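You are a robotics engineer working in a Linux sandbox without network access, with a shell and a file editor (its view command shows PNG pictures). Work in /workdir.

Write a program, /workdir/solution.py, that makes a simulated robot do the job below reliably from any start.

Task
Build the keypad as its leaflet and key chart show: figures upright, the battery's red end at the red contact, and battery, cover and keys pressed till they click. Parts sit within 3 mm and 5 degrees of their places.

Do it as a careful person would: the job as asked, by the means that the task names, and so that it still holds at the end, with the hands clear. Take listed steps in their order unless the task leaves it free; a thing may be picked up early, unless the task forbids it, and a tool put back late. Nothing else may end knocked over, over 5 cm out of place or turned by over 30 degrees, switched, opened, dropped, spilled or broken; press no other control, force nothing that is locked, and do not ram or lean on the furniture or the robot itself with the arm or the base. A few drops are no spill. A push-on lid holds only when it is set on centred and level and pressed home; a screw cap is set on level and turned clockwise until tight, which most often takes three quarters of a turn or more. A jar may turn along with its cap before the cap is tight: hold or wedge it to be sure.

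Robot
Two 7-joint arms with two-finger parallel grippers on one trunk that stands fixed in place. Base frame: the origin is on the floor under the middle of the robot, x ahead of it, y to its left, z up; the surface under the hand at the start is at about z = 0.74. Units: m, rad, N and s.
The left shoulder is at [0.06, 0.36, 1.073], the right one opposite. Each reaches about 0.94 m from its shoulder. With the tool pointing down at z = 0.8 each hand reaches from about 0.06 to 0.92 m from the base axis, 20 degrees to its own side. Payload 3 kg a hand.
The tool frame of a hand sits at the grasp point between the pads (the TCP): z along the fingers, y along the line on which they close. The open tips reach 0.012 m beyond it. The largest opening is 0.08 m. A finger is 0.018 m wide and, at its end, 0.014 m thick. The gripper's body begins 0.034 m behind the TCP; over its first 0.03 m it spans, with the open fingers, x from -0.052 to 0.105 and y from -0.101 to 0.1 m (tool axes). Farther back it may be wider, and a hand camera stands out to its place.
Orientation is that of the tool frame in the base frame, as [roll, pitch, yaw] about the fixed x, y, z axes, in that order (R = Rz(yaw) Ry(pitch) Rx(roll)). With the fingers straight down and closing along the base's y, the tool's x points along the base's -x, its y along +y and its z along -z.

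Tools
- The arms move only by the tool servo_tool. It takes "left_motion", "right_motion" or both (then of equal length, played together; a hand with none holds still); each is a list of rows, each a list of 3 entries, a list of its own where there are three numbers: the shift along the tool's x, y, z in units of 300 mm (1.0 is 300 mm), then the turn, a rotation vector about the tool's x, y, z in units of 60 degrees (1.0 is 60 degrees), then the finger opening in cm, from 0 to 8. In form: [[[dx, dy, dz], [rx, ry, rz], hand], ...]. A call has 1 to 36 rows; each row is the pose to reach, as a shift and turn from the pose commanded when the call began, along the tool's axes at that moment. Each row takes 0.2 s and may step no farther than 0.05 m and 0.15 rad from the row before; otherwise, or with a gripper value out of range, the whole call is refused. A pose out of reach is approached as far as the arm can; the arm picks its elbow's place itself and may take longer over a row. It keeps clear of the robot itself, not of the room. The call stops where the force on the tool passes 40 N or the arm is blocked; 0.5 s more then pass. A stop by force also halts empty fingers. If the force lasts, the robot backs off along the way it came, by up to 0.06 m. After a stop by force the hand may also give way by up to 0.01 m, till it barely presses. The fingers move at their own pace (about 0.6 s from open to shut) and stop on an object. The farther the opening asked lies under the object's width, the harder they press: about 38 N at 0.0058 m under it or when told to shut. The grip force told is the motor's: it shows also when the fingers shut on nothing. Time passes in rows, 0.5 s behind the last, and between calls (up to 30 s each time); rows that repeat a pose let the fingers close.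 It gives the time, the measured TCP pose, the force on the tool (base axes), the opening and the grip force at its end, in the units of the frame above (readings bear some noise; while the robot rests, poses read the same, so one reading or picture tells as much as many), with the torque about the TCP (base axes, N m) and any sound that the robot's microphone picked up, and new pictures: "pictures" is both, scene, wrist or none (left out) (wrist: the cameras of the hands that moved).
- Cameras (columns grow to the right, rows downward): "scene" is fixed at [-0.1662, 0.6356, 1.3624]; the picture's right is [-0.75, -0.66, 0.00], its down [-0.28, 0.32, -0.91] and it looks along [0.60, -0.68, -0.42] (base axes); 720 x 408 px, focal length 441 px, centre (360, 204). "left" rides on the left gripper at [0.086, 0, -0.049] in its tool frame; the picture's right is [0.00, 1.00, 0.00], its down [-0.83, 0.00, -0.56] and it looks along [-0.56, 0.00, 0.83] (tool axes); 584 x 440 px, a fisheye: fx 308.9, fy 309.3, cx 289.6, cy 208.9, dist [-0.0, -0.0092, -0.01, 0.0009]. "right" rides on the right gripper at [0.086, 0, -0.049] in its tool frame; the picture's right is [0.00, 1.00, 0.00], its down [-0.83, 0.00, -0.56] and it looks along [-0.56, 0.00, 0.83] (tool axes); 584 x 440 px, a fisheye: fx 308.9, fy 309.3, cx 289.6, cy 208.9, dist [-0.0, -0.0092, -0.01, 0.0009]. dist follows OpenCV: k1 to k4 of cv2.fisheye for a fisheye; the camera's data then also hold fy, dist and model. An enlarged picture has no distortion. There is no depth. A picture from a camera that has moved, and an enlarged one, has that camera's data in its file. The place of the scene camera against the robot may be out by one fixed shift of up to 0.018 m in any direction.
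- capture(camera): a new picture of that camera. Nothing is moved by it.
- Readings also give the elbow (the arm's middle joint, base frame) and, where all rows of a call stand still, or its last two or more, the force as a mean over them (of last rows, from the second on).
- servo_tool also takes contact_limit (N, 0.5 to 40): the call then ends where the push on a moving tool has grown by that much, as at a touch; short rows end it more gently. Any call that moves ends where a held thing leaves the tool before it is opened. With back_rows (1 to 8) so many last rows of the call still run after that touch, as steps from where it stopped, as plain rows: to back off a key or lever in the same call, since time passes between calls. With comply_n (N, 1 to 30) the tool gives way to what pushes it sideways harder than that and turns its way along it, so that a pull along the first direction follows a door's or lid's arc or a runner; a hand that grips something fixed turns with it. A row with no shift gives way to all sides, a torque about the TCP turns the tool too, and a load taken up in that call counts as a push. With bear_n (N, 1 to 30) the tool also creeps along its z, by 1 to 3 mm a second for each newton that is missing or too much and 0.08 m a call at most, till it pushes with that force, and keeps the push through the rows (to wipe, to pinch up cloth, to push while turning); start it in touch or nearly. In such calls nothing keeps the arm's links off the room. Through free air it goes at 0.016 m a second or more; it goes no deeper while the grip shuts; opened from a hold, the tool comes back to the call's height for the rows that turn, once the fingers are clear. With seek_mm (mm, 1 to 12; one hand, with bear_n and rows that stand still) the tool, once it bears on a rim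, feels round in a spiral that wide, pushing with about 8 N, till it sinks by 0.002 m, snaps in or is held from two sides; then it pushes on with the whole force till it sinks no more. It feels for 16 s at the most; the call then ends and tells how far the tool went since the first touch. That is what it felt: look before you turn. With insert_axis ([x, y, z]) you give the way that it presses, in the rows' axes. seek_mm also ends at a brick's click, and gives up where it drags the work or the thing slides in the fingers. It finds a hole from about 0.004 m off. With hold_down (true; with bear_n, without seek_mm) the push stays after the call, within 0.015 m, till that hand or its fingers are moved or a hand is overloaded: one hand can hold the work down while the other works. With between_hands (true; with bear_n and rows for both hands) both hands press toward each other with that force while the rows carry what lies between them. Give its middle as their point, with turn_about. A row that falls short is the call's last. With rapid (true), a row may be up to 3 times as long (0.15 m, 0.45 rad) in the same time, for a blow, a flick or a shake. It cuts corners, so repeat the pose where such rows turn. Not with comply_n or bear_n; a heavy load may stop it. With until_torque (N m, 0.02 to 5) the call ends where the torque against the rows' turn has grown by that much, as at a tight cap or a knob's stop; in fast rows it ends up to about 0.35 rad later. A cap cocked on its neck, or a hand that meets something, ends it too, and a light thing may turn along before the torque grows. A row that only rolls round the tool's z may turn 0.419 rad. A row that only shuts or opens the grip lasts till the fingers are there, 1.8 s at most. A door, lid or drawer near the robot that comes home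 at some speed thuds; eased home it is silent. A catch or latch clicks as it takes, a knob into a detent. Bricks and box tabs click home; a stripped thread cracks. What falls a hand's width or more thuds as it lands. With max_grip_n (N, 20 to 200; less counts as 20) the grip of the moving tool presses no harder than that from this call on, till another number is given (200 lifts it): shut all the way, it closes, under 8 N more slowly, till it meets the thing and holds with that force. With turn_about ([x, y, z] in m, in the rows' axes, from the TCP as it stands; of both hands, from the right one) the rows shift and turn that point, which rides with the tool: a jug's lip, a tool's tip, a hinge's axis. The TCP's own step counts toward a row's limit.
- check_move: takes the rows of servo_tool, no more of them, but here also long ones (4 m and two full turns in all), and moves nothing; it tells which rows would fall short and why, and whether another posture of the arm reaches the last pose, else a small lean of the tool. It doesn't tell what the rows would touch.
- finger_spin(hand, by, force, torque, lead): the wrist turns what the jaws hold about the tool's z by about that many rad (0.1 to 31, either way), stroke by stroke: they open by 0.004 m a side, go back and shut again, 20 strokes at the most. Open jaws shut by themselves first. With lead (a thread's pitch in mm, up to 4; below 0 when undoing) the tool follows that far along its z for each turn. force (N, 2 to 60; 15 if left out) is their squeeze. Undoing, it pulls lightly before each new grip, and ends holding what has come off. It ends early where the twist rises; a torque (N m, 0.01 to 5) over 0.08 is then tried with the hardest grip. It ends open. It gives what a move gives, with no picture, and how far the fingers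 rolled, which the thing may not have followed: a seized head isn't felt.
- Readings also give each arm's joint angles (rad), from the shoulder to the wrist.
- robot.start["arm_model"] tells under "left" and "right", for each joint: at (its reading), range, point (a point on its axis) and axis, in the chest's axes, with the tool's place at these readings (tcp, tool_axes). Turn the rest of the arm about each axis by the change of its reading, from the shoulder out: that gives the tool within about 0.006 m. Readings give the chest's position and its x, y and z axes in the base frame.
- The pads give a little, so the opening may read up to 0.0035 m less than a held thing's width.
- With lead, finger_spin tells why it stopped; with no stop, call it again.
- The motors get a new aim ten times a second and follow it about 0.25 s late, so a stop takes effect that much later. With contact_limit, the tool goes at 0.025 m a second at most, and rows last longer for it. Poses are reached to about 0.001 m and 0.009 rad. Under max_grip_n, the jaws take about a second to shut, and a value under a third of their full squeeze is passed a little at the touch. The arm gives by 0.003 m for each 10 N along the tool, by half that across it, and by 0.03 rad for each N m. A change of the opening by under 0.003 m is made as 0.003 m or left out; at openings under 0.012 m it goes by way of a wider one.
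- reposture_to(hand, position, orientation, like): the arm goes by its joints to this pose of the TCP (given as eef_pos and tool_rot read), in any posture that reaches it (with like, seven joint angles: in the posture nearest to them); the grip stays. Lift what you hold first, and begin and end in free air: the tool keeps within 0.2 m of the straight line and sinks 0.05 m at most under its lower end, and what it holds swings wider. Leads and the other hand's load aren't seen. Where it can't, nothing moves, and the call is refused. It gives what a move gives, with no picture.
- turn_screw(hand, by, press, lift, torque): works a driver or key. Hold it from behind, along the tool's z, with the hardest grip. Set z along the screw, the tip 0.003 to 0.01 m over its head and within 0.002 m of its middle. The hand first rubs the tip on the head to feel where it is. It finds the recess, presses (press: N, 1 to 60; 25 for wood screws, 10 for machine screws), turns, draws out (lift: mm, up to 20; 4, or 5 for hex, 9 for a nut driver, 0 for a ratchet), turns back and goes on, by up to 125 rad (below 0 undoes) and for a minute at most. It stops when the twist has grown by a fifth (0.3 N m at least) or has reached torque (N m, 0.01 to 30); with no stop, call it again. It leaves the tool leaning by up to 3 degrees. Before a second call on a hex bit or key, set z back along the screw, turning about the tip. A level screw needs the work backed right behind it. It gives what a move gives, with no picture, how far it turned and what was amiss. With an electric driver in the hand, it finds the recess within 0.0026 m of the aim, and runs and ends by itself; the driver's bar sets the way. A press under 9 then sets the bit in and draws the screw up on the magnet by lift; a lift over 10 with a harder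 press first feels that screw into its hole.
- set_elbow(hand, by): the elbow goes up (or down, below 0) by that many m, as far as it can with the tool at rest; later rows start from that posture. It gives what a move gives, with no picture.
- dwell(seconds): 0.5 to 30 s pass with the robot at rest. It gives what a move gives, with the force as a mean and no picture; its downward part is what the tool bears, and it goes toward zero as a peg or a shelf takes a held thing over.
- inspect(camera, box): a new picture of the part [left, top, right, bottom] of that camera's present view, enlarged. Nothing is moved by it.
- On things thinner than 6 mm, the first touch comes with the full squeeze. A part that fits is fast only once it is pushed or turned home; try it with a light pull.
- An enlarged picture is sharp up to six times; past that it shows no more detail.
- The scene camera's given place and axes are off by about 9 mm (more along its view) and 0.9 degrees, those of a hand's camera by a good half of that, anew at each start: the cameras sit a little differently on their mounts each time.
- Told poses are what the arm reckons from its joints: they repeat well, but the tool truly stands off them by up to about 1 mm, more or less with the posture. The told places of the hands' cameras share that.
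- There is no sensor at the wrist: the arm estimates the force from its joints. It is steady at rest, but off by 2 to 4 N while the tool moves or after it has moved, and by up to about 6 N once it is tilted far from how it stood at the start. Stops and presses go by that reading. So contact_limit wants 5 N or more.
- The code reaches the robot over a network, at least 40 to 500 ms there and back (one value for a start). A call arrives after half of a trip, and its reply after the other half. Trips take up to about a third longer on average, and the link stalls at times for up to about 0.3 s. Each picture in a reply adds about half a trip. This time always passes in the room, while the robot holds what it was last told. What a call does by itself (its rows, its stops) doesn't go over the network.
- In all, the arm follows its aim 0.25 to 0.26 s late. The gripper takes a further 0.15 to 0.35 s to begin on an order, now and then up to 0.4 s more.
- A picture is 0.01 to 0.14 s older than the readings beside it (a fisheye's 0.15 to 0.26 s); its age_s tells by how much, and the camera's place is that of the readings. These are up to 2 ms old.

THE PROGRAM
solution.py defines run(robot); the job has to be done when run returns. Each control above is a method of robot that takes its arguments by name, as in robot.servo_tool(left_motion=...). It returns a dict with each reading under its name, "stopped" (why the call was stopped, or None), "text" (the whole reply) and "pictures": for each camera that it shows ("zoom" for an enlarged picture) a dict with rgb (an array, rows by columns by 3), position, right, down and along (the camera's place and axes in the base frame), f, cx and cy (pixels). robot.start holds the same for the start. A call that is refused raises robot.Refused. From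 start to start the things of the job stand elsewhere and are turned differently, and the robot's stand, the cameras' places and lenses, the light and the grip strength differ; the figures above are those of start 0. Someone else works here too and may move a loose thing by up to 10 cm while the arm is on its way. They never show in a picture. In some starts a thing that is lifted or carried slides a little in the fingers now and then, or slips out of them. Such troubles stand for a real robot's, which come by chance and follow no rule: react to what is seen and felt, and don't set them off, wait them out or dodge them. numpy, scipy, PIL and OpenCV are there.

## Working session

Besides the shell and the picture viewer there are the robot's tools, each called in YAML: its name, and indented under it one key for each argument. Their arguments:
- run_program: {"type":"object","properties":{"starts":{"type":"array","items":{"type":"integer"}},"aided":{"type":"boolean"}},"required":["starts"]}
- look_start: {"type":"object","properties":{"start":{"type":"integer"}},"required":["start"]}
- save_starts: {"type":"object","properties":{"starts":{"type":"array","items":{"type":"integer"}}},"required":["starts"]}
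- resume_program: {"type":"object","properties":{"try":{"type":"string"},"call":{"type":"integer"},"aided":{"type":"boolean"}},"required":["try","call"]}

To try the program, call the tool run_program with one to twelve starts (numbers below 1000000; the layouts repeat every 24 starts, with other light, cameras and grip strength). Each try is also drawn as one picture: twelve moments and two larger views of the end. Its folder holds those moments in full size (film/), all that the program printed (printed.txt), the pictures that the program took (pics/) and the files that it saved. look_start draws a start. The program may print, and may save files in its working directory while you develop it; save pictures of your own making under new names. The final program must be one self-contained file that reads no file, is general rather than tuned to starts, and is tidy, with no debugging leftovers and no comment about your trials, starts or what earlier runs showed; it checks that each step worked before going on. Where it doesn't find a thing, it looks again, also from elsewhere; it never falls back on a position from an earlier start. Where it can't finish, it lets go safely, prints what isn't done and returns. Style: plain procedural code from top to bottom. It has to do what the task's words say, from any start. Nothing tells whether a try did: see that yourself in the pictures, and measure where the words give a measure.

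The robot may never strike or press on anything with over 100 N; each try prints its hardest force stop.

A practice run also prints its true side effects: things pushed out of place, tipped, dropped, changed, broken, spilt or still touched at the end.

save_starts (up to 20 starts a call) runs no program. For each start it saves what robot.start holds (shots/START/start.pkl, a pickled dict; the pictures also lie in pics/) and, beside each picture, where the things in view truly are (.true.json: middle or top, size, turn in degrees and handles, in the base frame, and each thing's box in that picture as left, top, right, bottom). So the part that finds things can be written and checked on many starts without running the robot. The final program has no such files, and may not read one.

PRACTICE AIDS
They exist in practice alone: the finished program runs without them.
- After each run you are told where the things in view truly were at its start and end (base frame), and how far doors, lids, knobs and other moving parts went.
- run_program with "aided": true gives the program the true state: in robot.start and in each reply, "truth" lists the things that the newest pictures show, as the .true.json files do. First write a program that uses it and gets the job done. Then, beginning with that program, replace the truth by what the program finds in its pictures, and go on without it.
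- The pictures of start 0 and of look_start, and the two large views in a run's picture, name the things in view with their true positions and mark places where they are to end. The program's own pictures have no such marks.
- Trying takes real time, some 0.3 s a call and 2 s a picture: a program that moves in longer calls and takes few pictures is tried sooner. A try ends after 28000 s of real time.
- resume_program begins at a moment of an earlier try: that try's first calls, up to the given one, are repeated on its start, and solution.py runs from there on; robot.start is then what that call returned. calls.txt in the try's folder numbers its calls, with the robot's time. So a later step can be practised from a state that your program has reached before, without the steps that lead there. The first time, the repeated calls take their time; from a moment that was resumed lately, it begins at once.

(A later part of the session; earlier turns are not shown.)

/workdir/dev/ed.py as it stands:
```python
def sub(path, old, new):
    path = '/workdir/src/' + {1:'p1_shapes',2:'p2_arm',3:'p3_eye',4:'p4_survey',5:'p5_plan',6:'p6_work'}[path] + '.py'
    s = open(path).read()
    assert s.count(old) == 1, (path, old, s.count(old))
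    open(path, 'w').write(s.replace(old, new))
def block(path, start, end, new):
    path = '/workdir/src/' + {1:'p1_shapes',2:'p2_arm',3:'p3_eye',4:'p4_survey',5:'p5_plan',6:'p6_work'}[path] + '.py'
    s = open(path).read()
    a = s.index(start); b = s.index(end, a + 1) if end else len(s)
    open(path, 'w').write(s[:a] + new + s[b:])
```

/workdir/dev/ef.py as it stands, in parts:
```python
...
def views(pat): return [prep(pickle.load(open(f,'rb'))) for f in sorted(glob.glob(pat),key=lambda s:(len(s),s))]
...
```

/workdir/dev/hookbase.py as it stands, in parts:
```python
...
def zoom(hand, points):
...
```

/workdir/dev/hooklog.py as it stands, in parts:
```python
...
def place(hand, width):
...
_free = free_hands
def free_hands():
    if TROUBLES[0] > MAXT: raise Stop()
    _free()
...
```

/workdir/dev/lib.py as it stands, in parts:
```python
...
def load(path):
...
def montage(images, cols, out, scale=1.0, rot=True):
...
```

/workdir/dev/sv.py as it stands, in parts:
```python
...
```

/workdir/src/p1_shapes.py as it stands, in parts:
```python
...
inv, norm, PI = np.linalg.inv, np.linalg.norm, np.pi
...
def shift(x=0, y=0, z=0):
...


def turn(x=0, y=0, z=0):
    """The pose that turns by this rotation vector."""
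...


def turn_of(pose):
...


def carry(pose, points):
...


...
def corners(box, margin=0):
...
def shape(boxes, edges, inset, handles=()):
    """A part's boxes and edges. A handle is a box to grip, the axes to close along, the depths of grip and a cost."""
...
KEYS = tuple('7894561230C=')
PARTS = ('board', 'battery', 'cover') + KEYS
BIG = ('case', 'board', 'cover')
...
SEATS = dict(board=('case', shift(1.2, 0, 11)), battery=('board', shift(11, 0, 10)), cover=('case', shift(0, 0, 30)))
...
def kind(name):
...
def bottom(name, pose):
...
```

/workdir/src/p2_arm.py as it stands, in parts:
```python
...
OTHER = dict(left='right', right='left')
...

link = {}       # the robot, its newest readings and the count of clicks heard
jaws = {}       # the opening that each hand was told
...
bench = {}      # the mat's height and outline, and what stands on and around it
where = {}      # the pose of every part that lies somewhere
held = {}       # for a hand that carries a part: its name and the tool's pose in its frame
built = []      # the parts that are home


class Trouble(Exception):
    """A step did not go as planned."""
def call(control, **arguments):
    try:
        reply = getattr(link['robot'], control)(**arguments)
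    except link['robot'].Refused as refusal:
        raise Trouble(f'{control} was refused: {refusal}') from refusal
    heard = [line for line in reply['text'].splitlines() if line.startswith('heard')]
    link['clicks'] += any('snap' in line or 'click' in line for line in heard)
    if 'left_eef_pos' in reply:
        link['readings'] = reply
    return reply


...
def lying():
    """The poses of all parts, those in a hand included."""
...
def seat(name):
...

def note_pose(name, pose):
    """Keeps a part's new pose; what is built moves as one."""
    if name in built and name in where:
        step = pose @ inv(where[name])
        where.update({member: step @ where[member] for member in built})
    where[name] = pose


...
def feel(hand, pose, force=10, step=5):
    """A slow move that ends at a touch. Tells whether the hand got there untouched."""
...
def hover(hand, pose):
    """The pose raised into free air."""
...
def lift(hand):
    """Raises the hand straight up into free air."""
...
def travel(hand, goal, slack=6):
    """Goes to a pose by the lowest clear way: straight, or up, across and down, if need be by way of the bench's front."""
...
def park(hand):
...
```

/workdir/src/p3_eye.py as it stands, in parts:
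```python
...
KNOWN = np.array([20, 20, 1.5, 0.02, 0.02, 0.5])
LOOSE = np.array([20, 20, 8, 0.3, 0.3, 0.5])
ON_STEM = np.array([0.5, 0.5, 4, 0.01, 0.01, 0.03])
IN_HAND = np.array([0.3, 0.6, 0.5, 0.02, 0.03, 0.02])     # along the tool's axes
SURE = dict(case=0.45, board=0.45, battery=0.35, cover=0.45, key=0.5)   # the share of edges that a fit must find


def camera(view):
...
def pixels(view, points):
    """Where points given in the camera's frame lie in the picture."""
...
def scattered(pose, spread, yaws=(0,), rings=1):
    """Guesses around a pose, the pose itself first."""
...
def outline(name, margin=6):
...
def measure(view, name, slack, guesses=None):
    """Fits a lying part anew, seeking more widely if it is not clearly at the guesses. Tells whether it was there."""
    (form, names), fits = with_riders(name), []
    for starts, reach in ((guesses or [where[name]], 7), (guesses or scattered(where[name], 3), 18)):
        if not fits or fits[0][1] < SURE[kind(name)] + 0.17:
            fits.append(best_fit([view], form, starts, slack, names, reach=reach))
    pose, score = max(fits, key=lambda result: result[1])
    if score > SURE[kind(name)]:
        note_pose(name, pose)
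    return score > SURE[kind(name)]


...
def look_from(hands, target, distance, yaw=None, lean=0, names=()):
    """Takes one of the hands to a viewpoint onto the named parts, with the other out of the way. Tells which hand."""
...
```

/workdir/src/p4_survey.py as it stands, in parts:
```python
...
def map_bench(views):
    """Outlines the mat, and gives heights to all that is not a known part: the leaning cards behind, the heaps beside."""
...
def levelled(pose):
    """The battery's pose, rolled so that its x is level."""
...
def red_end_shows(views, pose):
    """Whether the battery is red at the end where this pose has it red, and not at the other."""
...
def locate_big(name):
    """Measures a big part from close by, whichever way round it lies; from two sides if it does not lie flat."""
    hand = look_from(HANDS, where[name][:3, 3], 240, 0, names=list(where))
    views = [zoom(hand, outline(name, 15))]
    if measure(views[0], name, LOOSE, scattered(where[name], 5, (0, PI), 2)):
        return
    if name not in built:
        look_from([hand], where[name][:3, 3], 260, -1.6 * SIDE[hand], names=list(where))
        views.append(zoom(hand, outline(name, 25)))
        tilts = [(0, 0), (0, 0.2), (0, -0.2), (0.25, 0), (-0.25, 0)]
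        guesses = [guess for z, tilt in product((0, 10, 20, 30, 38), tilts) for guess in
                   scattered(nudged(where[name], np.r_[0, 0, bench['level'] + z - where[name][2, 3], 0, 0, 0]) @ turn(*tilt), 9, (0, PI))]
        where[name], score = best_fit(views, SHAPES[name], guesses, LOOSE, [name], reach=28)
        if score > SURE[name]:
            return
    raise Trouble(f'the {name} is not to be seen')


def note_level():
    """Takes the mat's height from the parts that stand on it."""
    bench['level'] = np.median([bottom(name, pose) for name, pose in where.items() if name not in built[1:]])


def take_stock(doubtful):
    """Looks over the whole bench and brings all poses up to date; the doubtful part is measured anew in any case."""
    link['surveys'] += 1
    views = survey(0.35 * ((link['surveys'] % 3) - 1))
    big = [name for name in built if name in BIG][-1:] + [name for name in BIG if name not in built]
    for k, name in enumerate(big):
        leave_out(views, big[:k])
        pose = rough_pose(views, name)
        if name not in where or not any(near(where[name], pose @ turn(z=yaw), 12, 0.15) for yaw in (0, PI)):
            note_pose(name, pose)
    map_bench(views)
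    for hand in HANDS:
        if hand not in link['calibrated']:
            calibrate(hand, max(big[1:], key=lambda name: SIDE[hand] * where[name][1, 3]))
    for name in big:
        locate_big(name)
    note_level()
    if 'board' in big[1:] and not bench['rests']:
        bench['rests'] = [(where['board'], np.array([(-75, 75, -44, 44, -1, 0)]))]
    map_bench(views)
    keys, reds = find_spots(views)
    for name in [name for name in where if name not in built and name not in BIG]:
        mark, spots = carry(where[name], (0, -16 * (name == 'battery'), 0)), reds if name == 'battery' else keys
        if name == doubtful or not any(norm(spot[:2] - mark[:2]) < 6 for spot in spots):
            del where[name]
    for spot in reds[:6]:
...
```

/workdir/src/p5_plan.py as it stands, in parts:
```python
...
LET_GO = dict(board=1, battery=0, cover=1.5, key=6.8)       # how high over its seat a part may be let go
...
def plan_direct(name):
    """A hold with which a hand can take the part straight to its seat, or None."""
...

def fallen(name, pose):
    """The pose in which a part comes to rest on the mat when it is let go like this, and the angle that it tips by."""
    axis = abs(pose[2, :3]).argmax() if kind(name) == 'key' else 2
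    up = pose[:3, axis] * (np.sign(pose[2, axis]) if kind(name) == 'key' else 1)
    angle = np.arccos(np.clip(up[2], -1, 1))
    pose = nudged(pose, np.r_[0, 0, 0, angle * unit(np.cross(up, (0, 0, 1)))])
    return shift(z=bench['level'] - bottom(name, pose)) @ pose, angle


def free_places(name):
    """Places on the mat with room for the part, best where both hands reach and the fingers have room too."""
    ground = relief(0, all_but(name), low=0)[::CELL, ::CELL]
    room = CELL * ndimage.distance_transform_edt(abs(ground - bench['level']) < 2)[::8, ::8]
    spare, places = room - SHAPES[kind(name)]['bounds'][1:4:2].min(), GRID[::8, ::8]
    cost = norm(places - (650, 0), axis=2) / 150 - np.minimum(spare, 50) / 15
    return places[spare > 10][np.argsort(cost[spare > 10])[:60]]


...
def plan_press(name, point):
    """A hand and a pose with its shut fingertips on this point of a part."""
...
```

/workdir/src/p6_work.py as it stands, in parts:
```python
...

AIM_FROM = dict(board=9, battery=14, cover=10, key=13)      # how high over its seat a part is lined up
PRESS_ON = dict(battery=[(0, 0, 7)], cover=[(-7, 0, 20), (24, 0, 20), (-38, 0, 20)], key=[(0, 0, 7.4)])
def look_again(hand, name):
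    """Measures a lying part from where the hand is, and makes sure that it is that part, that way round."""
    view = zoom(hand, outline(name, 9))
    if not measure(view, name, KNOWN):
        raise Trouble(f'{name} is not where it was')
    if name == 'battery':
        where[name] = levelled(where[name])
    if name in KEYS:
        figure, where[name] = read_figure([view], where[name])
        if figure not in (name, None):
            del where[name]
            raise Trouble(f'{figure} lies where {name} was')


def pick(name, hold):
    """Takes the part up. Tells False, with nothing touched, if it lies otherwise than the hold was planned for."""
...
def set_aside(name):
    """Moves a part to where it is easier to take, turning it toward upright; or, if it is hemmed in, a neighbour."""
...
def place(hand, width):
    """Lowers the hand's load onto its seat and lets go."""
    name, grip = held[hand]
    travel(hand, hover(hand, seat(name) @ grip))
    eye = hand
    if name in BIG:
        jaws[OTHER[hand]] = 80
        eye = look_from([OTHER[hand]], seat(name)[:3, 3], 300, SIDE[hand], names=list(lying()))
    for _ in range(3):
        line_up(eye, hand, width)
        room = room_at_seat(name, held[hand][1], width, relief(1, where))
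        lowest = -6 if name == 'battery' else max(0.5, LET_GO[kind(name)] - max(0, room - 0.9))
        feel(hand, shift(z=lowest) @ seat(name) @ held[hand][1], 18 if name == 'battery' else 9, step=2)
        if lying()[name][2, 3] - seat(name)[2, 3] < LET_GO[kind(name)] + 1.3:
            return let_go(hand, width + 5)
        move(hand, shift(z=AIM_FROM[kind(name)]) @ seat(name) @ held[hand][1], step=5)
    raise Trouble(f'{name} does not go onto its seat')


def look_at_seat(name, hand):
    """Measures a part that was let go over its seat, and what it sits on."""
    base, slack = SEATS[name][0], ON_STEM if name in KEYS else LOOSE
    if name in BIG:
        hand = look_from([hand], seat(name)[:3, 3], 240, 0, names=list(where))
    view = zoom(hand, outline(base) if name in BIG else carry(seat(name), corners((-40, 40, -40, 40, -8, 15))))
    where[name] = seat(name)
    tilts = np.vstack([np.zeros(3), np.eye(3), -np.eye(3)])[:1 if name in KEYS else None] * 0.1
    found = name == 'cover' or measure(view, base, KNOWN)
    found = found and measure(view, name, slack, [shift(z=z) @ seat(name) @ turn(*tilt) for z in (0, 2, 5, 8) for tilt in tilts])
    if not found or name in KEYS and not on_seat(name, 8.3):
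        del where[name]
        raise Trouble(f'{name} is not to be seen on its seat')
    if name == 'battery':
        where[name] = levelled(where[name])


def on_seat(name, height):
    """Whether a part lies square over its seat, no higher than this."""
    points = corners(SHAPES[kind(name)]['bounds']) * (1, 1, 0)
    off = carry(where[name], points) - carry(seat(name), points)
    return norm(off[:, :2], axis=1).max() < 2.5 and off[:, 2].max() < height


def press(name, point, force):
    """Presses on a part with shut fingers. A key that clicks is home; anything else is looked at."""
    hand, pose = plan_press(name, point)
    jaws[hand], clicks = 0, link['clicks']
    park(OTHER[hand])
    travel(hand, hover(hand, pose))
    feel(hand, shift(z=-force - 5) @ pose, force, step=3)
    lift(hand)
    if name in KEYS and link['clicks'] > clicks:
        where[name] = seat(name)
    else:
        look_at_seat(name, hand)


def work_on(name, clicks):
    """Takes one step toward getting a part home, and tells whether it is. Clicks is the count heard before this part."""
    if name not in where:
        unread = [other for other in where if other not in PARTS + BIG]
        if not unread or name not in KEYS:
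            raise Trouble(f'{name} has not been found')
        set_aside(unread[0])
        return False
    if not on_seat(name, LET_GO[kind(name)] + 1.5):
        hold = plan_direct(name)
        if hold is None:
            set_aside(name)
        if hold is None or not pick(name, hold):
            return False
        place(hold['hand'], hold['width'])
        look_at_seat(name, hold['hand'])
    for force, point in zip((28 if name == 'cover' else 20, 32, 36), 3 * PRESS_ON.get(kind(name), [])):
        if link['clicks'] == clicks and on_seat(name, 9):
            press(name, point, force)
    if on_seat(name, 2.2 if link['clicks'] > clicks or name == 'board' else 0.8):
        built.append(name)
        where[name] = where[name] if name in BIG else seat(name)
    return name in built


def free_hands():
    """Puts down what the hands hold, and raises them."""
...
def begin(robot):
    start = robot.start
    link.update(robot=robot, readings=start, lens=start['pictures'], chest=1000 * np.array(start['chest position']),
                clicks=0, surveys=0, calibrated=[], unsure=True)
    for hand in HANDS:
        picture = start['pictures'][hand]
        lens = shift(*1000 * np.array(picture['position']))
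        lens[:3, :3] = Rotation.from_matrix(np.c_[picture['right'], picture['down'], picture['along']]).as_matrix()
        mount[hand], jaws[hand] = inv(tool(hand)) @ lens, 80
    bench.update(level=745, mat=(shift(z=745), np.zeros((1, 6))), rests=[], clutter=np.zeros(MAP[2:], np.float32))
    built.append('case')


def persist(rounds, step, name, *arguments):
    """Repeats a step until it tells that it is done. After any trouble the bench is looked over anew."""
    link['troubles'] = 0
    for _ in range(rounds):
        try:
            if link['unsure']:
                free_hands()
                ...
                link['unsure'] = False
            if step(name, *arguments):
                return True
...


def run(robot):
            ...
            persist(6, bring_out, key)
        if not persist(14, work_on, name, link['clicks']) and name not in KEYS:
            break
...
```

```bash
cd /workdir; grep -v "= examine_key" runs/024_start2/log.txt | cut -c1-230 | sed -n 8,52p
```

```text
[  80    180s] set_aside (board)
[  80    180s]  pick (board, {hand: left, grip: <[54.4  0.  25.3] [  0. 146.  -0.]>, width: 53.80, opening: 63.80, cost: 0.81})
[  82    185s]   = look_again (left, board) None <[815.7  25.3 758.9] [-0.  0. -0.]>sc [0.7] v35err [-0.3  0.3 -0.1] [-0.  0. -0.] tilt 0
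[  91    197s]  put_down (left, <[668.   -4.1 777. ] [108. 108. -33.]>, 63.80)
[  92    202s]     ~ servo_tool left swivel 61 [-0.45  1.21  1.06  1.72 -0.72  0.57 -0.87] [668.  -3. 841.] dt 4
[  96    210s] pick (board, {hand: right, grip: <[56.8  0.  22.4] [180.  -0.  -0.]>, width: 53.80, opening: 63.80, cost: 0.20})
[  99    220s]  = look_again (right, board) None <[667.7  50.7 749.1] [  0.   0. -90.]>sc [0.64] v36err [-0.3 -0.3  0.1] [ 0.1 -0.   0.4] tilt 0
[ 108    233s] place (right, 53.80)
[ 111    242s]  = watch (left, right) 0.91 [ 0.   -0.71 54.7  -0.03 -0.17 -0.15]sc [0.75, 0.9] v37err [-0.3 -0.7  0.2] [ 0.  -0.2 -0.2] tilt 0
[ 117    249s]  = watch (left, right) 1.01 [ 0.34  0.49  8.64  0.   -0.4  -0.27]sc [0.79, 0.94] v38err [-0.  -0.3  0.2] [ 0.1 -0.4 -0.4] tilt 1
[ 121    252s]  = watch (left, right) 0.79 [-0.55  0.03  9.5  -0.23 -0.1  -0.23]sc [0.81, 0.95] v39err [ 0.1 -0.7  0.1] [-0.1 -0.  -0.4] tilt 0
[ 128    269s] = look_at_seat (board, right) None [ 0.07  0.39 -0.69 -0.09  0.   -0.06]sc [0.95, 0.79] v40err [-0.   0.5  0.1] [-0.1  0.  -0.2] tilt 0
[ 128    269s] pick (battery, {hand: right, grip: <[-0.  -0.1  7.9] [-127.  127.    1.]>, width: 14.00, opening: 21.00, cost: 0.60})
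[ 130    272s]  = look_again (right, battery) None <[589.1   5.5 757.1] [  -0.    1. -131.]>sc [0.92] v41err [-0.9  0.5  1.1] [ 0.5  0.6 -0.3] tilt 0
[ 138    284s] place (right, 14.00)
[ 140    289s]  = watch (right, right) 0.61 [ 0.13  0.54 51.08  0.63 -0.06 -0.2 ]sc [0.82, 0.7] v42err [ 0.4 -0.8  1.4] [ 0.3 -0.  -0. ] tilt 1
[ 148    298s]  = watch (right, right) 0.46 [ 0.08  0.32 14.53 -0.53  0.01  0.43]sc [0.81, 0.76] v43err [ 0.1 -1.1  0.6] [-0.5 -0.   0.4] tilt 0
[ 149    301s]    * servo_tool  ['heard: snap'] {'right': ([752.6, -144.7, 779.6], 12.5)}
[ 153    305s] = look_at_seat (battery, right) None [ 0.48 -2.7   3.47 -1.12 -0.12 -0.35]sc [0.78, 0.83] v44err [-0.4 -2.9  3.6] [-1.4  0.  -0.3] tilt 0
[ 153    305s] pick (battery, {hand: right, grip: <[ 0.  -0.2  7.9] [-127.  127.    2.]>, width: 14.00, opening: 21.00, cost: 0.60})
[ 155    308s]  = look_again (right, battery) None <[ 752.7 -146.7  773.3] [-1.  0. -0.]>sc [0.89] v45err [-0.3 -2.7  3.3] [-1.3  0.  -0.3] tilt 0
[ 164    319s] place (right, 14.00)
[ 166    321s]   !! the board is not where it was sc [0.63, 0.11, 0.16] v46
[ 166    321s]     SLID battery [-1.83 -0.22  2.64] tilt 1 open 12.5 seen [ 0.13 -0.23  0.77]
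Looking again: the board is not where it was.
[ 167    323s] put_down (right, <[651.8  18.3 766.4] [  0. 180.  -0.]>, 20.50)
[ 171    334s] take_stock (battery)
[ 192    382s]  = locate_big (board) None <[654.7  30.  748.5] [ -0.   0. -90.]>sc [0.34, 0.67] v55err [-0.3  0.  -0.5] [0.2 0.4 0.3] tilt 0
[ 194    387s]  = locate_big (cover) None <[ 829.  -329.6  749.4] [  0.  -0. -44.]>sc [0.86] v56err [0.  0.4 0.4] [ 0.1 -0.4 -0.4] tilt 0
[ 199    398s]  = examine_battery ([636.   20.  758.5]) <[655.3  19.1 759.8] [  0.  -0. -90.]> sc [0.63] v58 err [0.3 0.1 0.8] [ 0.  -0.3  0. ] tilt 1
[ 201    401s] pick (battery, {hand: left, grip: <[0.  0.  7.9] [127. 127.  -0.]>, width: 14.00, opening: 24.00, cost: -0.17})
[ 206    415s]  = look_again (left, battery) None <[656.1  18.5 760.8] [  0.  -0. -90.]>sc [0.88] v60err [ 1.1 -0.5  1.8] [-0.  -0.1 -0.3] tilt 1
[ 212    425s] place (left, 14.00)
[ 214    426s]   !! the board is not where it was sc [0.53, 0.13, 0.17] v61
Looking again: the board is not where it was.
[ 215    428s] put_down (left, <[ 588.  -110.   765.6] [  -0. -180.   -0.]>, 20.50)
[ 218    439s]    * servo_tool 8 (left hand): the force on the tool changed by as much as w [] {'left': ([588.9, -111.0, 783.2], 12.5)}
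[ 220    442s] take_stock (battery)
[ 241    492s]   !! the board is not to be seen sc [0.06, 0.07] v70
Looking again: the board is not to be seen.
[ 242    494s] take_stock (battery)
[ 265    547s]   !! the board is not to be seen sc [0.2, 0.24] v79
Looking again: the board is not to be seen.
[ 266    550s] take_stock (battery)
[ 288    598s]   !! the board is not to be seen sc [0.19, 0.25] v88
```

```bash
cd /workdir; grep -v "= examine_key" runs/024_start17/log.txt | cut -c1-230 | sed -n 8,42p; grep "~" runs/024_start17/log.txt | cut -c1-200
```

```text
[  87    211s] pick (board, {hand: left, grip: <[55.6 -0.  24.5] [  0. 163.  -0.]>, width: 53.80, opening: 63.80, cost: 0.30})
[  89    214s]  = look_again (left, board) None <[816.1 223.2 759.4] [-0. -0.  0.]>sc [0.69] v35err [ 0.1 -1.8  0.4] [-0.3 -0.   0.1] tilt 0
[  96    224s] place (left, 53.80)
[  99    232s]  = watch (right, left) 1.09 [ 0.13  0.85 60.46  0.45 -0.59  0.17]sc [0.66, 0.6, 0.69] v36err [0.7 1.1 0.8] [-0.4 -0.8  0. ] tilt 1
[ 107    241s]  = watch (right, left) 2.33 [-0.9  -2.11  9.51 -0.12  0.76  0.02]sc [0.66, 0.72] v37err [-0.6  0.1  1.7] [-1.2  0.5  0.2] tilt 1
[ 107    241s]     SLID board [-0.17  1.79  1.33] tilt 1 open 53.4 seen [-0.07  1.87 -0.44]
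[ 111    244s]  = watch (right, left) 2.15 [-0.59 -1.75  9.91 -0.1   0.62  0.21]sc [0.69, 0.72] v38err [0.3 0.1 0.8] [-1.2  0.4 -0. ] tilt 1
[ 115    248s]  = watch (right, left) 1.56 [-0.35 -1.25 10.61 -0.09  1.11  0.18]sc [0.69, 0.74] v39err [ 0.  -0.1  1.6] [-1.2  0.8 -0.2] tilt 1
[ 119    251s]  = watch (right, left) 1.03 [-0.09 -1.   10.39 -0.25  1.03  0.02]sc [0.46, 0.69, 0.73] v40err [0.1 0.7 1.8] [-1.3  0.8 -0.2] tilt 2
[ 123    255s]  = watch (right, left) 1.00 [-0.43 -0.85 10.24  0.3   0.94  0.03]sc [0.7, 0.71] v41err [-0.3 -0.1  1.7] [-0.7  0.8 -0. ] tilt 1
[ 123    255s]     SLID board [ 0.58  1.56 -2.23] tilt 1 open 53.4 seen [ 0.28  1.48 -3.91]
[ 127    260s]    * servo_tool 4 (left hand): the force on the tool changed by as much as w [] {'left': ([798.8, 64.9, 785.1], 53.4)}
[ 129    261s]   !! board is not to be seen in the hand sc [0.39, 0.4] v42
[ 129    261s]     SLID board [ 0.54  0.83 -2.97] tilt 4 open 53.4 seen [ 0.28  1.48 -3.91]
Looking again: board is not to be seen in the hand.
[ 131    267s] put_down (left, <[ 691.6 -159.3  775.5] [ -0. 160.  -0.]>, 61.40)
[ 136    278s] take_stock (board)
[ 156    323s]  = locate_big (case) None <[740.8  65.  749.2] [-0.  0.  1.]>sc [0.9] v51err [-0.2  0.   0.2] [-0.2  0.  -0.4] tilt 0
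[ 158    326s]  = locate_big (board) None <[ 636.  -158.6  748.8] [-0. -0.  1.]>sc [0.74] v52err [-0.   0.4 -0.2] [-0.1 -0.1  0.1] tilt 0
[ 160    329s]  = locate_big (cover) None <[ 815.1 -114.7  749.3] [ 0. -0. -0.]>sc [0.74] v53err [0.1 0.3 0.3] [ 0.2 -0.3 -0.1] tilt 0
[ 160    329s] pick (board, {hand: left, grip: <[55.5  0.  24.5] [-178.    0.  -26.]>, width: 53.80, opening: 60.80, cost: 0.73})
[ 164    343s]  = look_again (left, board) None <[ 635.1 -159.9  749.4] [-0.  0.  1.]>sc [0.6, 0.6] v54err [-0.9 -0.9  0.4] [-0.4  0.3  0.1] tilt 0
[ 173    356s] place (left, 53.80)
[ 176    364s]  = watch (right, left) 2.13 [-0.68  1.58 53.38  0.07 -0.47  0.27]sc [0.7, 0.85] v55err [0.4 0.7 0.4] [ 0.2 -0.6 -0.2] tilt 1
[ 184    372s]  = watch (right, left) 0.25 [-0.02 -0.1   8.53  0.15 -0.1  -0.1 ]sc [0.72, 0.88] v56err [-0.2  0.4  0.4] [-0.  -0.1 -0.5] tilt 0
[ 191    389s] = look_at_seat (board, left) None [-0.18 -0.47 -0.78 -0.05 -0.04  0.02]sc [0.94, 0.77] v57err [-0.5 -0.8  0.3] [-0.  -0.  -0.4] tilt 0
[ 191    389s] pick (battery, {hand: left, grip: <[ 0.  -0.1  7.9] [-127. -127.   -1.]>, width: 14.00, opening: 21.00, cost: 0.60})
[ 193    393s]  = look_again (left, battery) None <[687.3 288.5 755.9] [ -0.  -1. 140.]>sc [0.8] v58err [ 0.3 -1.5 -0.1] [ 0.6 -0.5 -0.5] tilt 0
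[ 202    405s] place (left, 14.00)
[ 205    411s]  = watch (left, left) 0.18 [-0.04 -0.12 49.98  0.62 -0.03 -0.16]sc [0.72, 0.71] v59err [-0.6 -0.7  0.9] [0.5 0.  0.5] tilt 2
[ 213    420s]  = watch (left, left) 0.30 [ 0.11 -0.15 14.82  0.4  -0.11 -0.3 ]sc [0.76, 0.74] v60err [-0.5 -0.9  0.4] [0.2 0.  0.4] tilt 2
[ 214    423s]    * servo_tool  ['heard: snap'] {'left': ([753.5, 63.1, 777.7], 12.9)}
[ 218    428s] = look_at_seat (battery, left) None [ 0.25  1.36  1.7  -0.31 -0.06  0.27]sc [0.78, 0.81] v61err [0.2 1.  2.3] [-0.5 -0.   0. ] tilt 1
[ 218    428s] set_aside (2)
[ 218    428s]  pick (2, {hand: left, grip: <[ 0.   5.2 19.2] [ 109. -109.   31.]>, width: 18.00, opening: 23.00, cost: 5.35})
[ 224    442s]     ~ servo_tool left swivel 92 [ 0.23  1.49  0.34  0.61 -0.68  0.56 -2.62] [886.  58. 777.] dt 3
[ 225    443s]     ~ servo_tool left swivel 91 [ 0.23  1.49  0.34  0.61 -0.68  0.56 -2.62] [886.  58. 776.] dt 1
```

```bash
cd /workdir; python3 dev/sv.py 024_start17 35 36 37 39 41 42
```

```text
(no output)
```

View /workdir/dev/m.png

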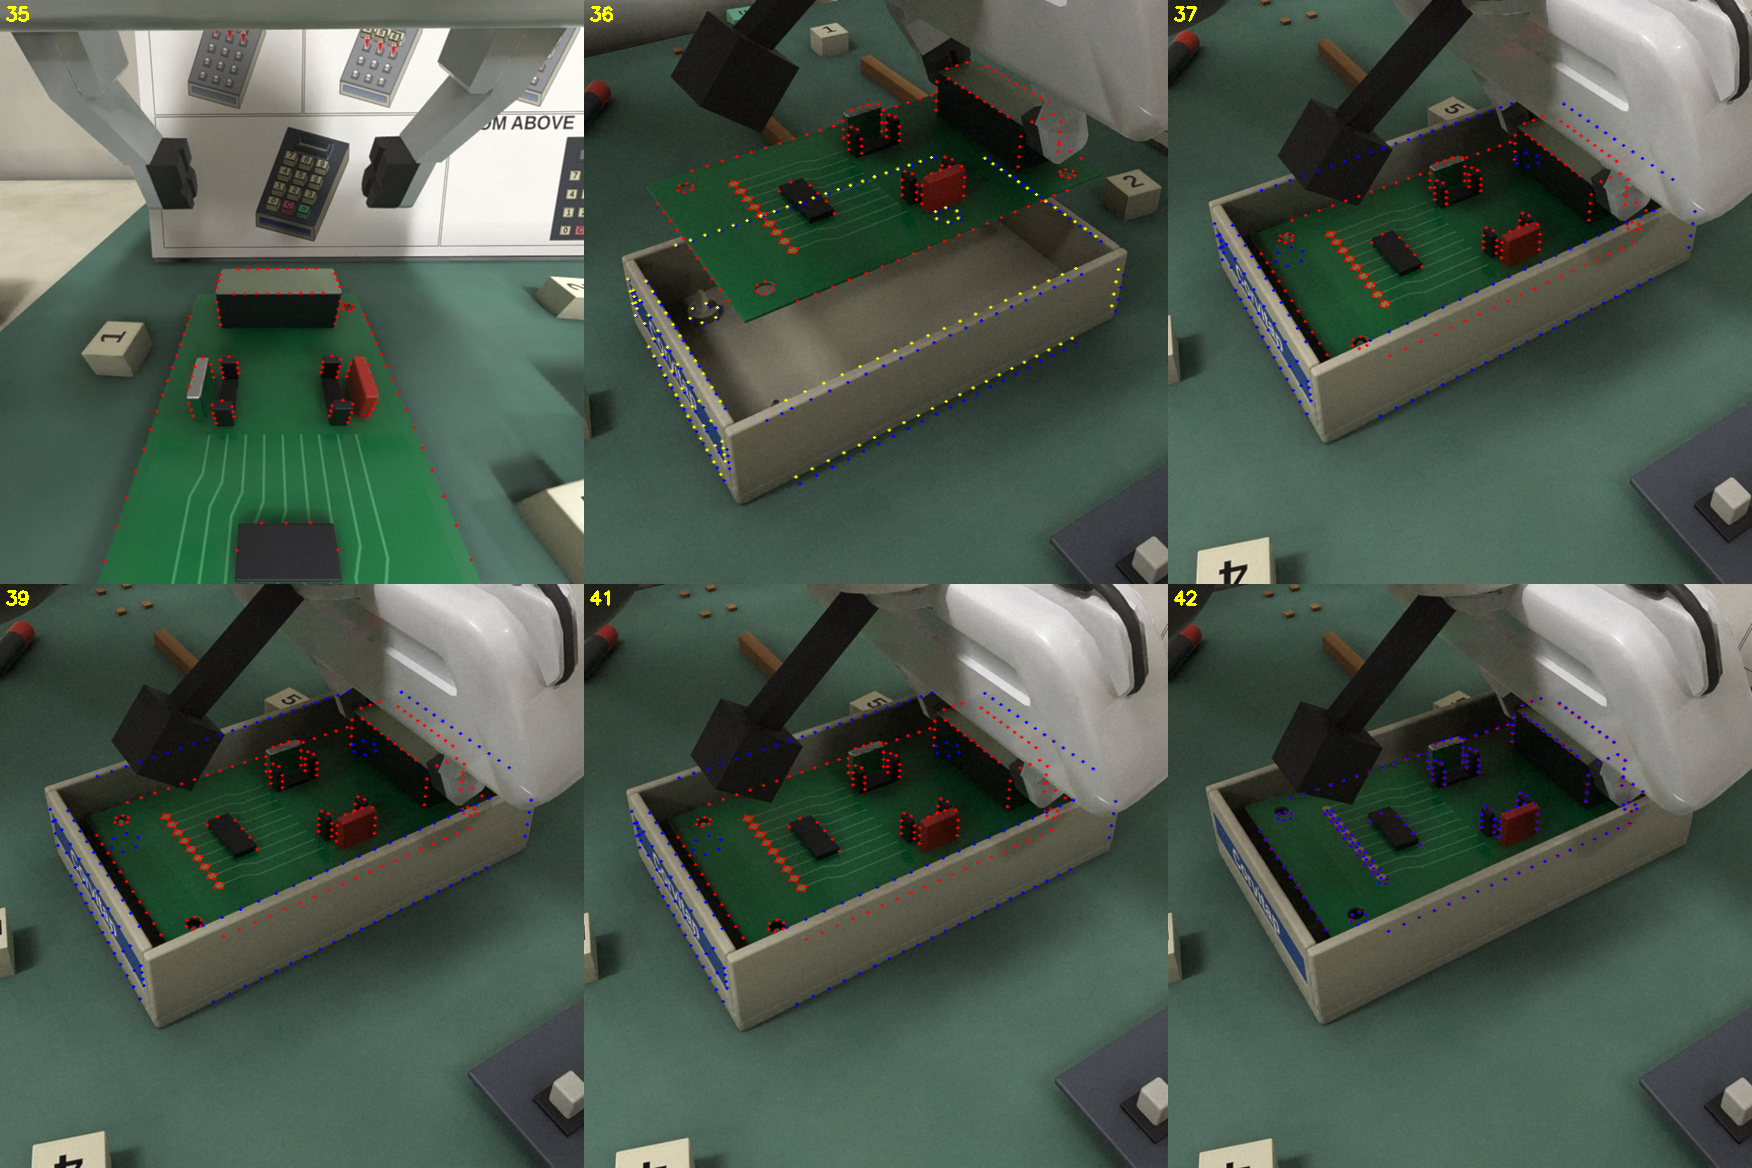

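```bash
cd /workdir; cat > dev/t17.py <<'EOF'
exec(open('/workdir/dev/lib.py').read())
np.set_printoptions(precision=2, suppress=True, linewidth=200)
D = load('/workdir/runs/024_start17/views.pkl')
for v in D['views'][16:58]:
    for n, p, sc in v['fits']:
        if n[0] == 'case': print(v['n'], v['hand'], p[:3, 3], np.degrees(turn_of(p)), round(sc, 2), v.get('truth', {}).get('centre'))
ims = []
for n in (18, 51, 36, 55):
    v = D['views'][n]; p = [f[1] for f in v['fits'] if f[0][0] == 'case'][-1]
    for x, y in ((-62, 34), (-62, -34), (64, -37)):
        img = cv2.resize(v['rgb'], None, fx=5, fy=5, interpolation=cv2.INTER_CUBIC); img = np.uint8(255 * (img / 255) ** 0.7)
        px = pixels(v, carry(inv(camera(v)) @ p, [(x, y, z) for z in range(11, 26, 2)])) * 5 + 2
        for q in px: cv2.circle(img, (int(q[0]), int(q[1])), 2, (255, 0, 0), -1)
        c = px[3].astype(int).clip(150, img.shape[0] - 150)
        ims.append(img[c[1] - 150:c[1] + 150, c[0] - 150:c[0] + 150])
montage(ims, 6, '/workdir/dev/m.png')
EOF
python3 dev/t17.py; grep "locate_big\|calibrate" runs/024_start17/log.txt | head -5 | cut -c1-250
```

```text
18 right [741.2   56.7  743.68] [-0.44 -0.95 -0.04] 0.62 None
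36 right [741.13  55.41 745.  ] [0.6  0.08 0.12] 0.6 [0.742, 0.058, 0.827]
36 right [741.39  58.07 744.31] [-0.88 -0.18 -0.16] 0.69 [0.742, 0.058, 0.827]
37 right [741.13  59.   745.15] [-1.1  -0.23  0.16] 0.72 [0.742, 0.057, 0.777]
38 right [741.74  60.6  744.9 ] [-1.1  -0.2  -0.25] 0.72 [0.742, 0.059, 0.777]
39 right [742.22  61.91 744.95] [-1.13 -0.26 -0.43] 0.74 [0.743, 0.061, 0.778]
40 right [742.06  62.52 745.37] [-1.02 -0.2  -0.25] 0.73 [0.743, 0.061, 0.778]
41 right [741.96  63.6  745.44] [-1.   -0.16 -0.09] 0.71 [0.743, 0.063, 0.778]
51 right [740.82  65.02 749.21] [-0.15  0.05  0.56] 0.9 None
55 right [740.94  65.13 750.01] [ 0.1  -0.12  0.53] 0.85 [0.741, 0.066, 0.826]
56 right [740.67  64.45 749.87] [-0.16 -0.03  0.57] 0.88 [0.742, 0.064, 0.781]
57 left [740.49  63.63 750.12] [-0.    0.    0.55] 0.94 None
[  20     49s]  calibrate (left, board)
[  32     86s]  calibrate (right, cover)
[  47    121s]  = locate_big (case) None <[741.2  56.7 743.7] [-0. -1. -0.]>sc [0.8, 0.79, 0.77, 0.8, 0.82, 0.84, 0.73, 0.75, 0.81, 0.78, 0.87, 0.65, 0.62] v18err [ 1.2  1.7 -5.3] [-0.4 -1.  -0. ] tilt 0
[  50    129s]  = locate_big (board) None <[816.4 223.4 759.6] [-0. -0. -0.]>sc [0.82] v19err [ 0.4 -1.6  0.6] [-0.1 -0.2 -0. ] tilt 0
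[  54    139s]  = locate_big (cover) None <[ 815.  -115.3  749.2] [-0. -0. -0.]>sc [0.73] v20err [-0.  -0.3  0.2] [-0.1 -0.3 -0.1] tilt 0
```

View /workdir/dev/m.png

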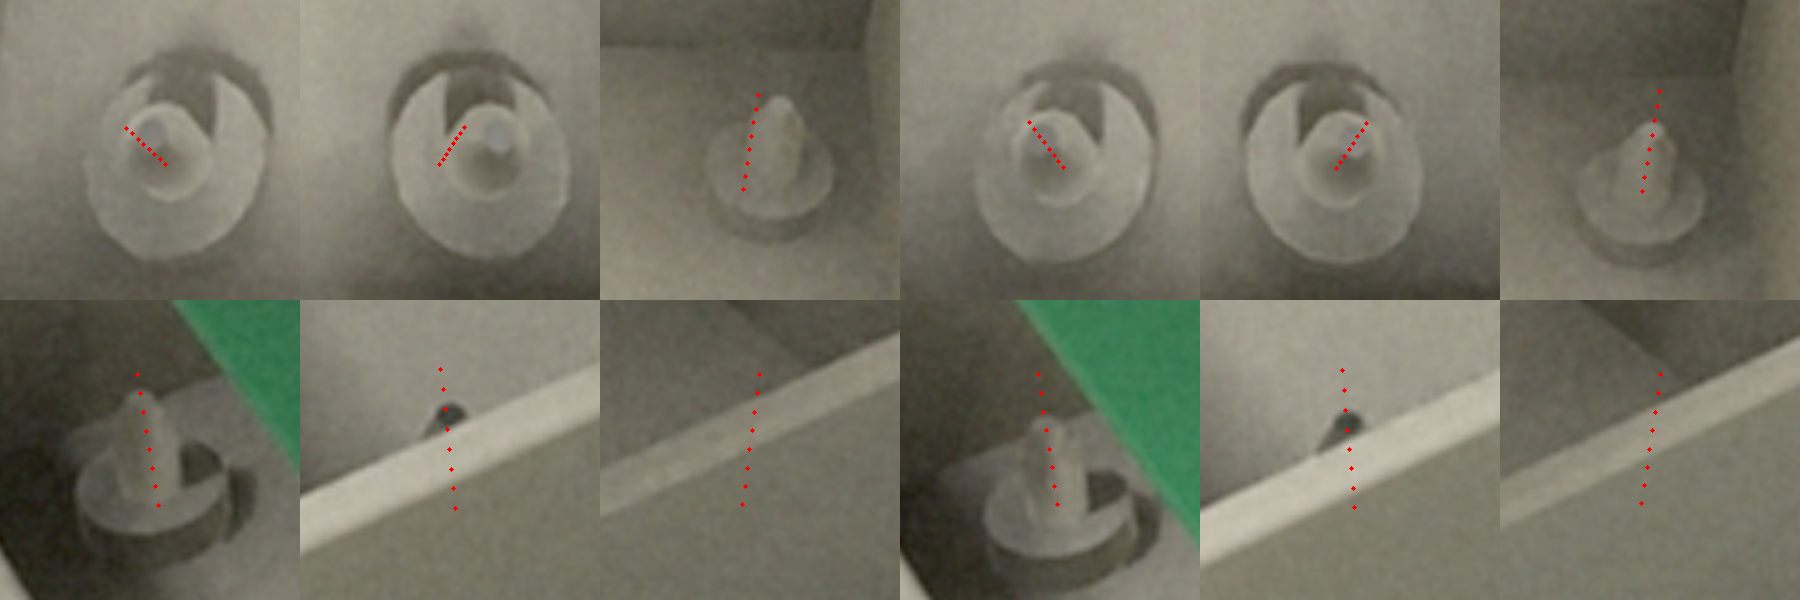

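```bash
cd /workdir; cat > dev/p.py <<'EOF'
exec(open('dev/ed.py').read())
sub(2, "link = {}       # the robot, its newest readings and the count of clicks heard", "link = {}       # the robot, its newest readings and the state of the work")
sub(2, "built = []      # the parts that are home\n", "built = []      # the parts that are home\nclicked = set()  # the parts that were heard to click\n")
sub(2, """    heard = [line for line in reply['text'].splitlines() if line.startswith('heard')]
    link['clicks'] += any('snap' in line or 'click' in line for line in heard)
""", """    if any(line.startswith('heard') and ('snap' in line or 'click' in line) for line in reply['text'].splitlines()):
        clicked.add(link['fitting'])
""")
sub(3, "SURE = dict(case=0.45, board=0.45, battery=0.35, cover=0.45, key=0.5)   # the share of edges that a fit must find\n",
"""
# The share of its edges that a fit must find, and the share that ends the search for a better one.
SURE = dict(case=0.5, board=0.45, battery=0.35, cover=0.45, key=0.5)
CLEAR = dict(case=0.82, board=0.7, battery=0.7, cover=0.66, key=0.8)
""")
sub(3, "ON_STEM = np.array([0.5, 0.5, 4, 0.01, 0.01, 0.03])", "SEATED = np.array([0.5, 0.5, 4, 0.01, 0.01, 0.03])")
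sub(3, "fits[0][1] < SURE[kind(name)] + 0.17", "fits[0][1] < CLEAR[kind(name)]")
sub(4, """    if measure(views[0], name, LOOSE, scattered(where[name], 5, (0, PI), 2)):
        return
""", """    if measure(views[0], name, KNOWN if name == 'case' else LOOSE, scattered(where[name], 5, (0, PI), 2)):
        if name == 'board' and name in built and not measure(views[0], 'case', KNOWN):
            del built[1:]
            raise Trouble('the board is out of the case')
        return
""")
sub(4, """    for name in big:
        locate_big(name)
    note_level()
""", """    for name in big[::-1]:
        if name == 'case':
            bench['level'] = min(bottom(other, where[other]) for other in big[1:])
            where[name] = fallen(name, where[name])[0]
        locate_big(name)
""")
block(4, "def note_level(", "def take_stock(", "")
sub(4, "    note_level()\n    map_bench(views)", "    bench['level'] = np.median([bottom(name, pose) for name, pose in where.items() if name not in built[1:]])\n    map_bench(views)")
sub(4, "def take_stock(doubtful):", "def take_stock(doubtful):")
# fallen is needed by the survey: move it
s5 = open('src/p5_plan.py').read(); a = s5.index('def fallen('); b = s5.index('def free_places(')
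open('src/p5_plan.py', 'w').write(s5[:a] + s5[b:])
sub(2, "def note_pose(", s5[a:b] + "def note_pose(")
sub(6, "AIM_FROM = dict(board=9,", "AIM_FROM = dict(board=14,")
sub(6, """    if name == 'battery':
        where[name] = levelled(where[name])
    if name in KEYS:
        figure, where[name]""", """    if name == 'battery':
        where[name] = levelled(where[name])
        if not red_end_shows([view], where[name]):
            raise Trouble('the battery does not lie as it did')
    if name in KEYS:
        figure, where[name]""")
sub(6, "        if lying()[name][2, 3] - seat(name)[2, 3] < LET_GO[kind(name)] + 1.3:", "        if name in clicked or lying()[name][2, 3] - seat(name)[2, 3] < LET_GO[kind(name)] + 1.3:")
block(6, "def look_at_seat(", "def on_seat(", '''def look_at_seat(name, hand):
    """Measures a part that was let go over its seat, and what it sits on. A small part that has clicked is home."""
    base, where[name] = SEATS[name][0], seat(name)
    if name in BIG:
        hand = look_from([hand], seat(name)[:3, 3], 240, 0, names=list(where))
        view, slack, tilts = zoom(hand, outline(base)), LOOSE, np.vstack([np.zeros(3), np.eye(3), -np.eye(3)]) / 10
    elif name not in clicked:
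        view, slack, tilts = zoom(hand, carry(seat(name), corners((-40, 40, -40, 40, -8, 15)))), SEATED, np.zeros((1, 3))
    else:
        return
    found = name == 'cover' or measure(view, base, KNOWN)
    found = found and measure(view, name, slack, [shift(z=z) @ seat(name) @ turn(*tilt) for z in (0, 2, 5, 8) for tilt in tilts])
    if not found or name not in BIG and not on_seat(name, 9):
        del where[name]
        raise Trouble(f'{name} is not to be seen on its seat')


''')
block(6, "def press(", "def free_hands(", '''def press(name, point, force):
    """Presses on a part with shut fingers."""
    hand, pose = plan_press(name, point)
    jaws[hand] = 0
    park(OTHER[hand])
    travel(hand, hover(hand, pose))
    feel(hand, shift(z=-force - 5) @ pose, force, step=3)
    lift(hand)
    look_at_seat(name, hand)


def work_on(name):
    """Takes one step toward getting a part home, and tells whether it is."""
    for earlier in PARTS[:min(3, PARTS.index(name))]:
        if earlier not in built:
            work_on(earlier)
            return False
    link['fitting'] = name
    if name not in clicked and name not in where:
        unread = [other for other in where if other not in PARTS + BIG]
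        if not unread or name not in KEYS:
            raise Trouble(f'{name} has not been found')
        set_aside(unread[0])
        return False
    if name not in clicked and not on_seat(name, LET_GO[kind(name)] + 2.2):
        hold = plan_direct(name)
        if hold is None:
            set_aside(name)
        if hold is None or not pick(name, hold):
            return False
        place(hold['hand'], hold['width'])
        look_at_seat(name, hold['hand'])
    for force, point in zip((28 if name == 'cover' else 20, 32, 36), 3 * PRESS_ON.get(kind(name), [])):
        if name not in clicked and on_seat(name, 9):
            press(name, point, force)
    if name in clicked or on_seat(name, 2.2 if name == 'board' else 0.8):
        where[name] = where[name] if name in BIG and name in where else seat(name)
        built.append(name)
    return name in built


''')
sub(6, "clicks=0, surveys=0", "fitting=None, surveys=0")
sub(6, "def persist(rounds, step, name, *arguments):", "def persist(rounds, step, name):")
sub(6, "if step(name, *arguments):", "if step(name):")
sub(6, "persist(14, work_on, name, link['clicks'])", "persist(14, work_on, name)")
EOF
python3 dev/p.py; sed -n '/^def take_stock/,$p' src/p4_survey.py; grep -v "= examine_key" runs/024_start20/log.txt | cut -c1-200 | sed -n 8,36p
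```

```text
def take_stock(doubtful):
    """Looks over the whole bench and brings all poses up to date; the doubtful part is measured anew in any case."""
    link['surveys'] += 1
    views = survey(0.35 * ((link['surveys'] % 3) - 1))
    big = [name for name in built if name in BIG][-1:] + [name for name in BIG if name not in built]
    for k, name in enumerate(big):
        leave_out(views, big[:k])
        pose = rough_pose(views, name)
        if name not in where or not any(near(where[name], pose @ turn(z=yaw), 12, 0.15) for yaw in (0, PI)):
            note_pose(name, pose)
    map_bench(views)
    for hand in HANDS:
        if hand not in link['calibrated']:
            calibrate(hand, max(big[1:], key=lambda name: SIDE[hand] * where[name][1, 3]))
    for name in big[::-1]:
        if name == 'case':
            bench['level'] = min(bottom(other, where[other]) for other in big[1:])
            where[name] = fallen(name, where[name])[0]
        locate_big(name)
    if 'board' in big[1:] and not bench['rests']:
        bench['rests'] = [(where['board'], np.array([(-75, 75, -44, 44, -1, 0)]))]
    map_bench(views)
    keys, reds = find_spots(views)
    for name in [name for name in where if name not in built and name not in BIG]:
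        mark, spots = carry(where[name], (0, -16 * (name == 'battery'), 0)), reds if name == 'battery' else keys
        if name == doubtful or not any(norm(spot[:2] - mark[:2]) < 6 for spot in spots):
            del where[name]
    for spot in reds[:6]:
        if 'battery' not in where and (pose := examine_battery(spot)) is not None:
            where['battery'] = pose
    for spot in keys[:30]:
        known = [pose[:2, 3] for name, pose in where.items() if kind(name) == 'key']
        if len(known) < len(KEYS) and all(norm(spot[:2] - place[:2]) > 14 for place in known + reds[:1]):
            name, pose = examine_key(spot)
            if pose is not None and all(norm(pose[:2, 3] - place) > 10 for place in known):
                where[name if name and name not in built else f'unread key at {spot}'] = pose
    bench['level'] = np.median([bottom(name, pose) for name, pose in where.items() if name not in built[1:]])
    map_bench(views)
[  93    237s] set_aside (board)
[  93    237s]  pick (board, {hand: left, grip: <[54.3 -0.  25.3] [ -0. 146.   0.]>, width: 53.80, opening: 60.80, cost: 1.40})
[  95    244s]   = look_again (left, board) None <[815.6  25.1 759. ] [-0.  0.  0.]>sc [0.68] v39err [-0.4  0.1 -0. ] [-0.1  0.2  0. ] tilt 0
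[  99    252s]  put_down (left, <[695.1  96.9 776.2] [-74. 129.  23.]>, 60.80)
[ 102    261s]     ~ servo_tool left swivel -6 [ 0.7   0.89 -0.24  1.58 -0.59  0.79  2.04] [695.  96. 776.] dt 4
[ 103    263s]     ~ servo_tool left swivel -6 [ 0.7   0.89 -0.24  1.58 -0.59  0.79  2.04] [695.  96. 776.] dt 2
[ 104    265s] pick (board, {hand: right, grip: <[56.8  0.  22.4] [  -0. -180.    0.]>, width: 53.80, opening: 63.80, cost: 0.40})
[ 108    276s]  = look_again (right, board) None <[668.3  49.9 748.7] [-0.  0. 61.]>sc [0.76] v40err [-0.7 -0.1 -0.3] [-0.1  0.  -0.1] tilt 0
[ 116    290s] place (right, 53.80)
[ 119    299s]  = watch (left, right) 1.86 [ 0.53 -1.48 53.34 -0.12  0.04 -0.19]sc [0.77, 0.87] v41err [ 0.3 -1.1  0.1] [ 0.1  0.  -0.2] tilt 0
[ 127    309s]  = watch (left, right) 0.96 [ 0.03  0.9  10.02 -0.09 -0.03 -0.04]sc [0.79, 0.88] v42err [-0.3 -0.3 -0.1] [ 0.2  0.1 -0.1] tilt 0
[ 133    321s] = look_at_seat (board, right) None [-0.4   0.45 -0.85  0.03 -0.03 -0.05]sc [0.94, 0.77] v43err [-0.8  0.8 -0.5] [ 0.1  0.1 -0.1] tilt 0
[ 133    321s] set_aside (battery)
[ 133    321s]  pick (battery, {hand: right, grip: <[-0.  -1.7 10.4] [-115. -115.  -23.]>, width: 44.33, opening: 52.33, cost: 1.74})
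[ 136    334s]   = look_again (right, battery) None <[864.9 -85.9 755.9] [ -0.   0. -24.]>sc [0.82] v44err [-0.1  0.1 -0.1] [-0.3  0.1  0.7] tilt 0
[ 140    342s]     ~ servo_tool right swivel -57 [ 0.03  1.42  0.62  0.82 -0.81  0.69 -2.95] [864. -87. 767.] dt 3
[ 141    343s]     ~ servo_tool right swivel -57 [ 0.03  1.42  0.62  0.82 -0.81  0.69 -2.95] [863. -86. 766.] dt 1
[ 142    345s]     ~ servo_tool right swivel -58 [ 0.03  1.42  0.62  0.82 -0.81  0.68 -2.95] [864. -86. 767.] dt 1
[ 143    346s]     ~ servo_tool right swivel -57 [ 0.03  1.42  0.62  0.82 -0.81  0.69 -2.95] [863. -87. 767.] dt 1
[ 144    348s]     ~ servo_tool right swivel -58 [ 0.03  1.41  0.62  0.82 -0.81  0.69 -2.95] [863. -86. 767.] dt 2
[ 145    350s]  put_down (right, <[653.8  34.  767.7] [   0. -157.    0.]>, 52.33)
[ 151    370s] pick (battery, {hand: right, grip: <[-0.  -0.   7.9] [-127.  127.    0.]>, width: 14.00, opening: 24.00, cost: 0.00})
[ 155    380s]  = look_again (right, battery) None <[652.5  33.5 755.9] [-0. -0. 89.]>sc [0.92] v45err [ 0.5 -0.5 -0.1] [-0.  -0.2  0.3] tilt 22
[ 163    394s] place (right, 14.00)
[ 165    398s]  = watch (right, right) 1.06 [ 0.48  0.79 52.08  0.01 -0.18  0.37]sc [0.84, 0.69] v46err [-0.2 -0.7  0.9] [-0.3 -0.   0.2] tilt 23
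[ 165    398s]     SLID battery [-0.68 -0.27  0.54] tilt 23 open 12.6 seen [ 0.05 -0.09 -0.37]
[ 173    409s]  = watch (right, right) 0.84 [-0.23 -0.64 14.67 -0.37 -0.15 -0.53]sc [0.89, 0.79] v47err [ 0.2 -1.2  0.5] [-0.4  0.  -0.5] tilt 23
[ 173    409s]     SLID battery [-1.17  0.13  0.04] tilt 23 open 12.6 seen [ 0.01 -0.11 -0.49]
[ 177    413s]  = watch (right, right) 0.90 [ 0.07 -0.81 13.67 -0.03 -0.17  0.4 ]sc [0.89, 0.75] v48err [-0.5 -1.4  0.3] [-0.1 -0.   0.4] tilt 23
```

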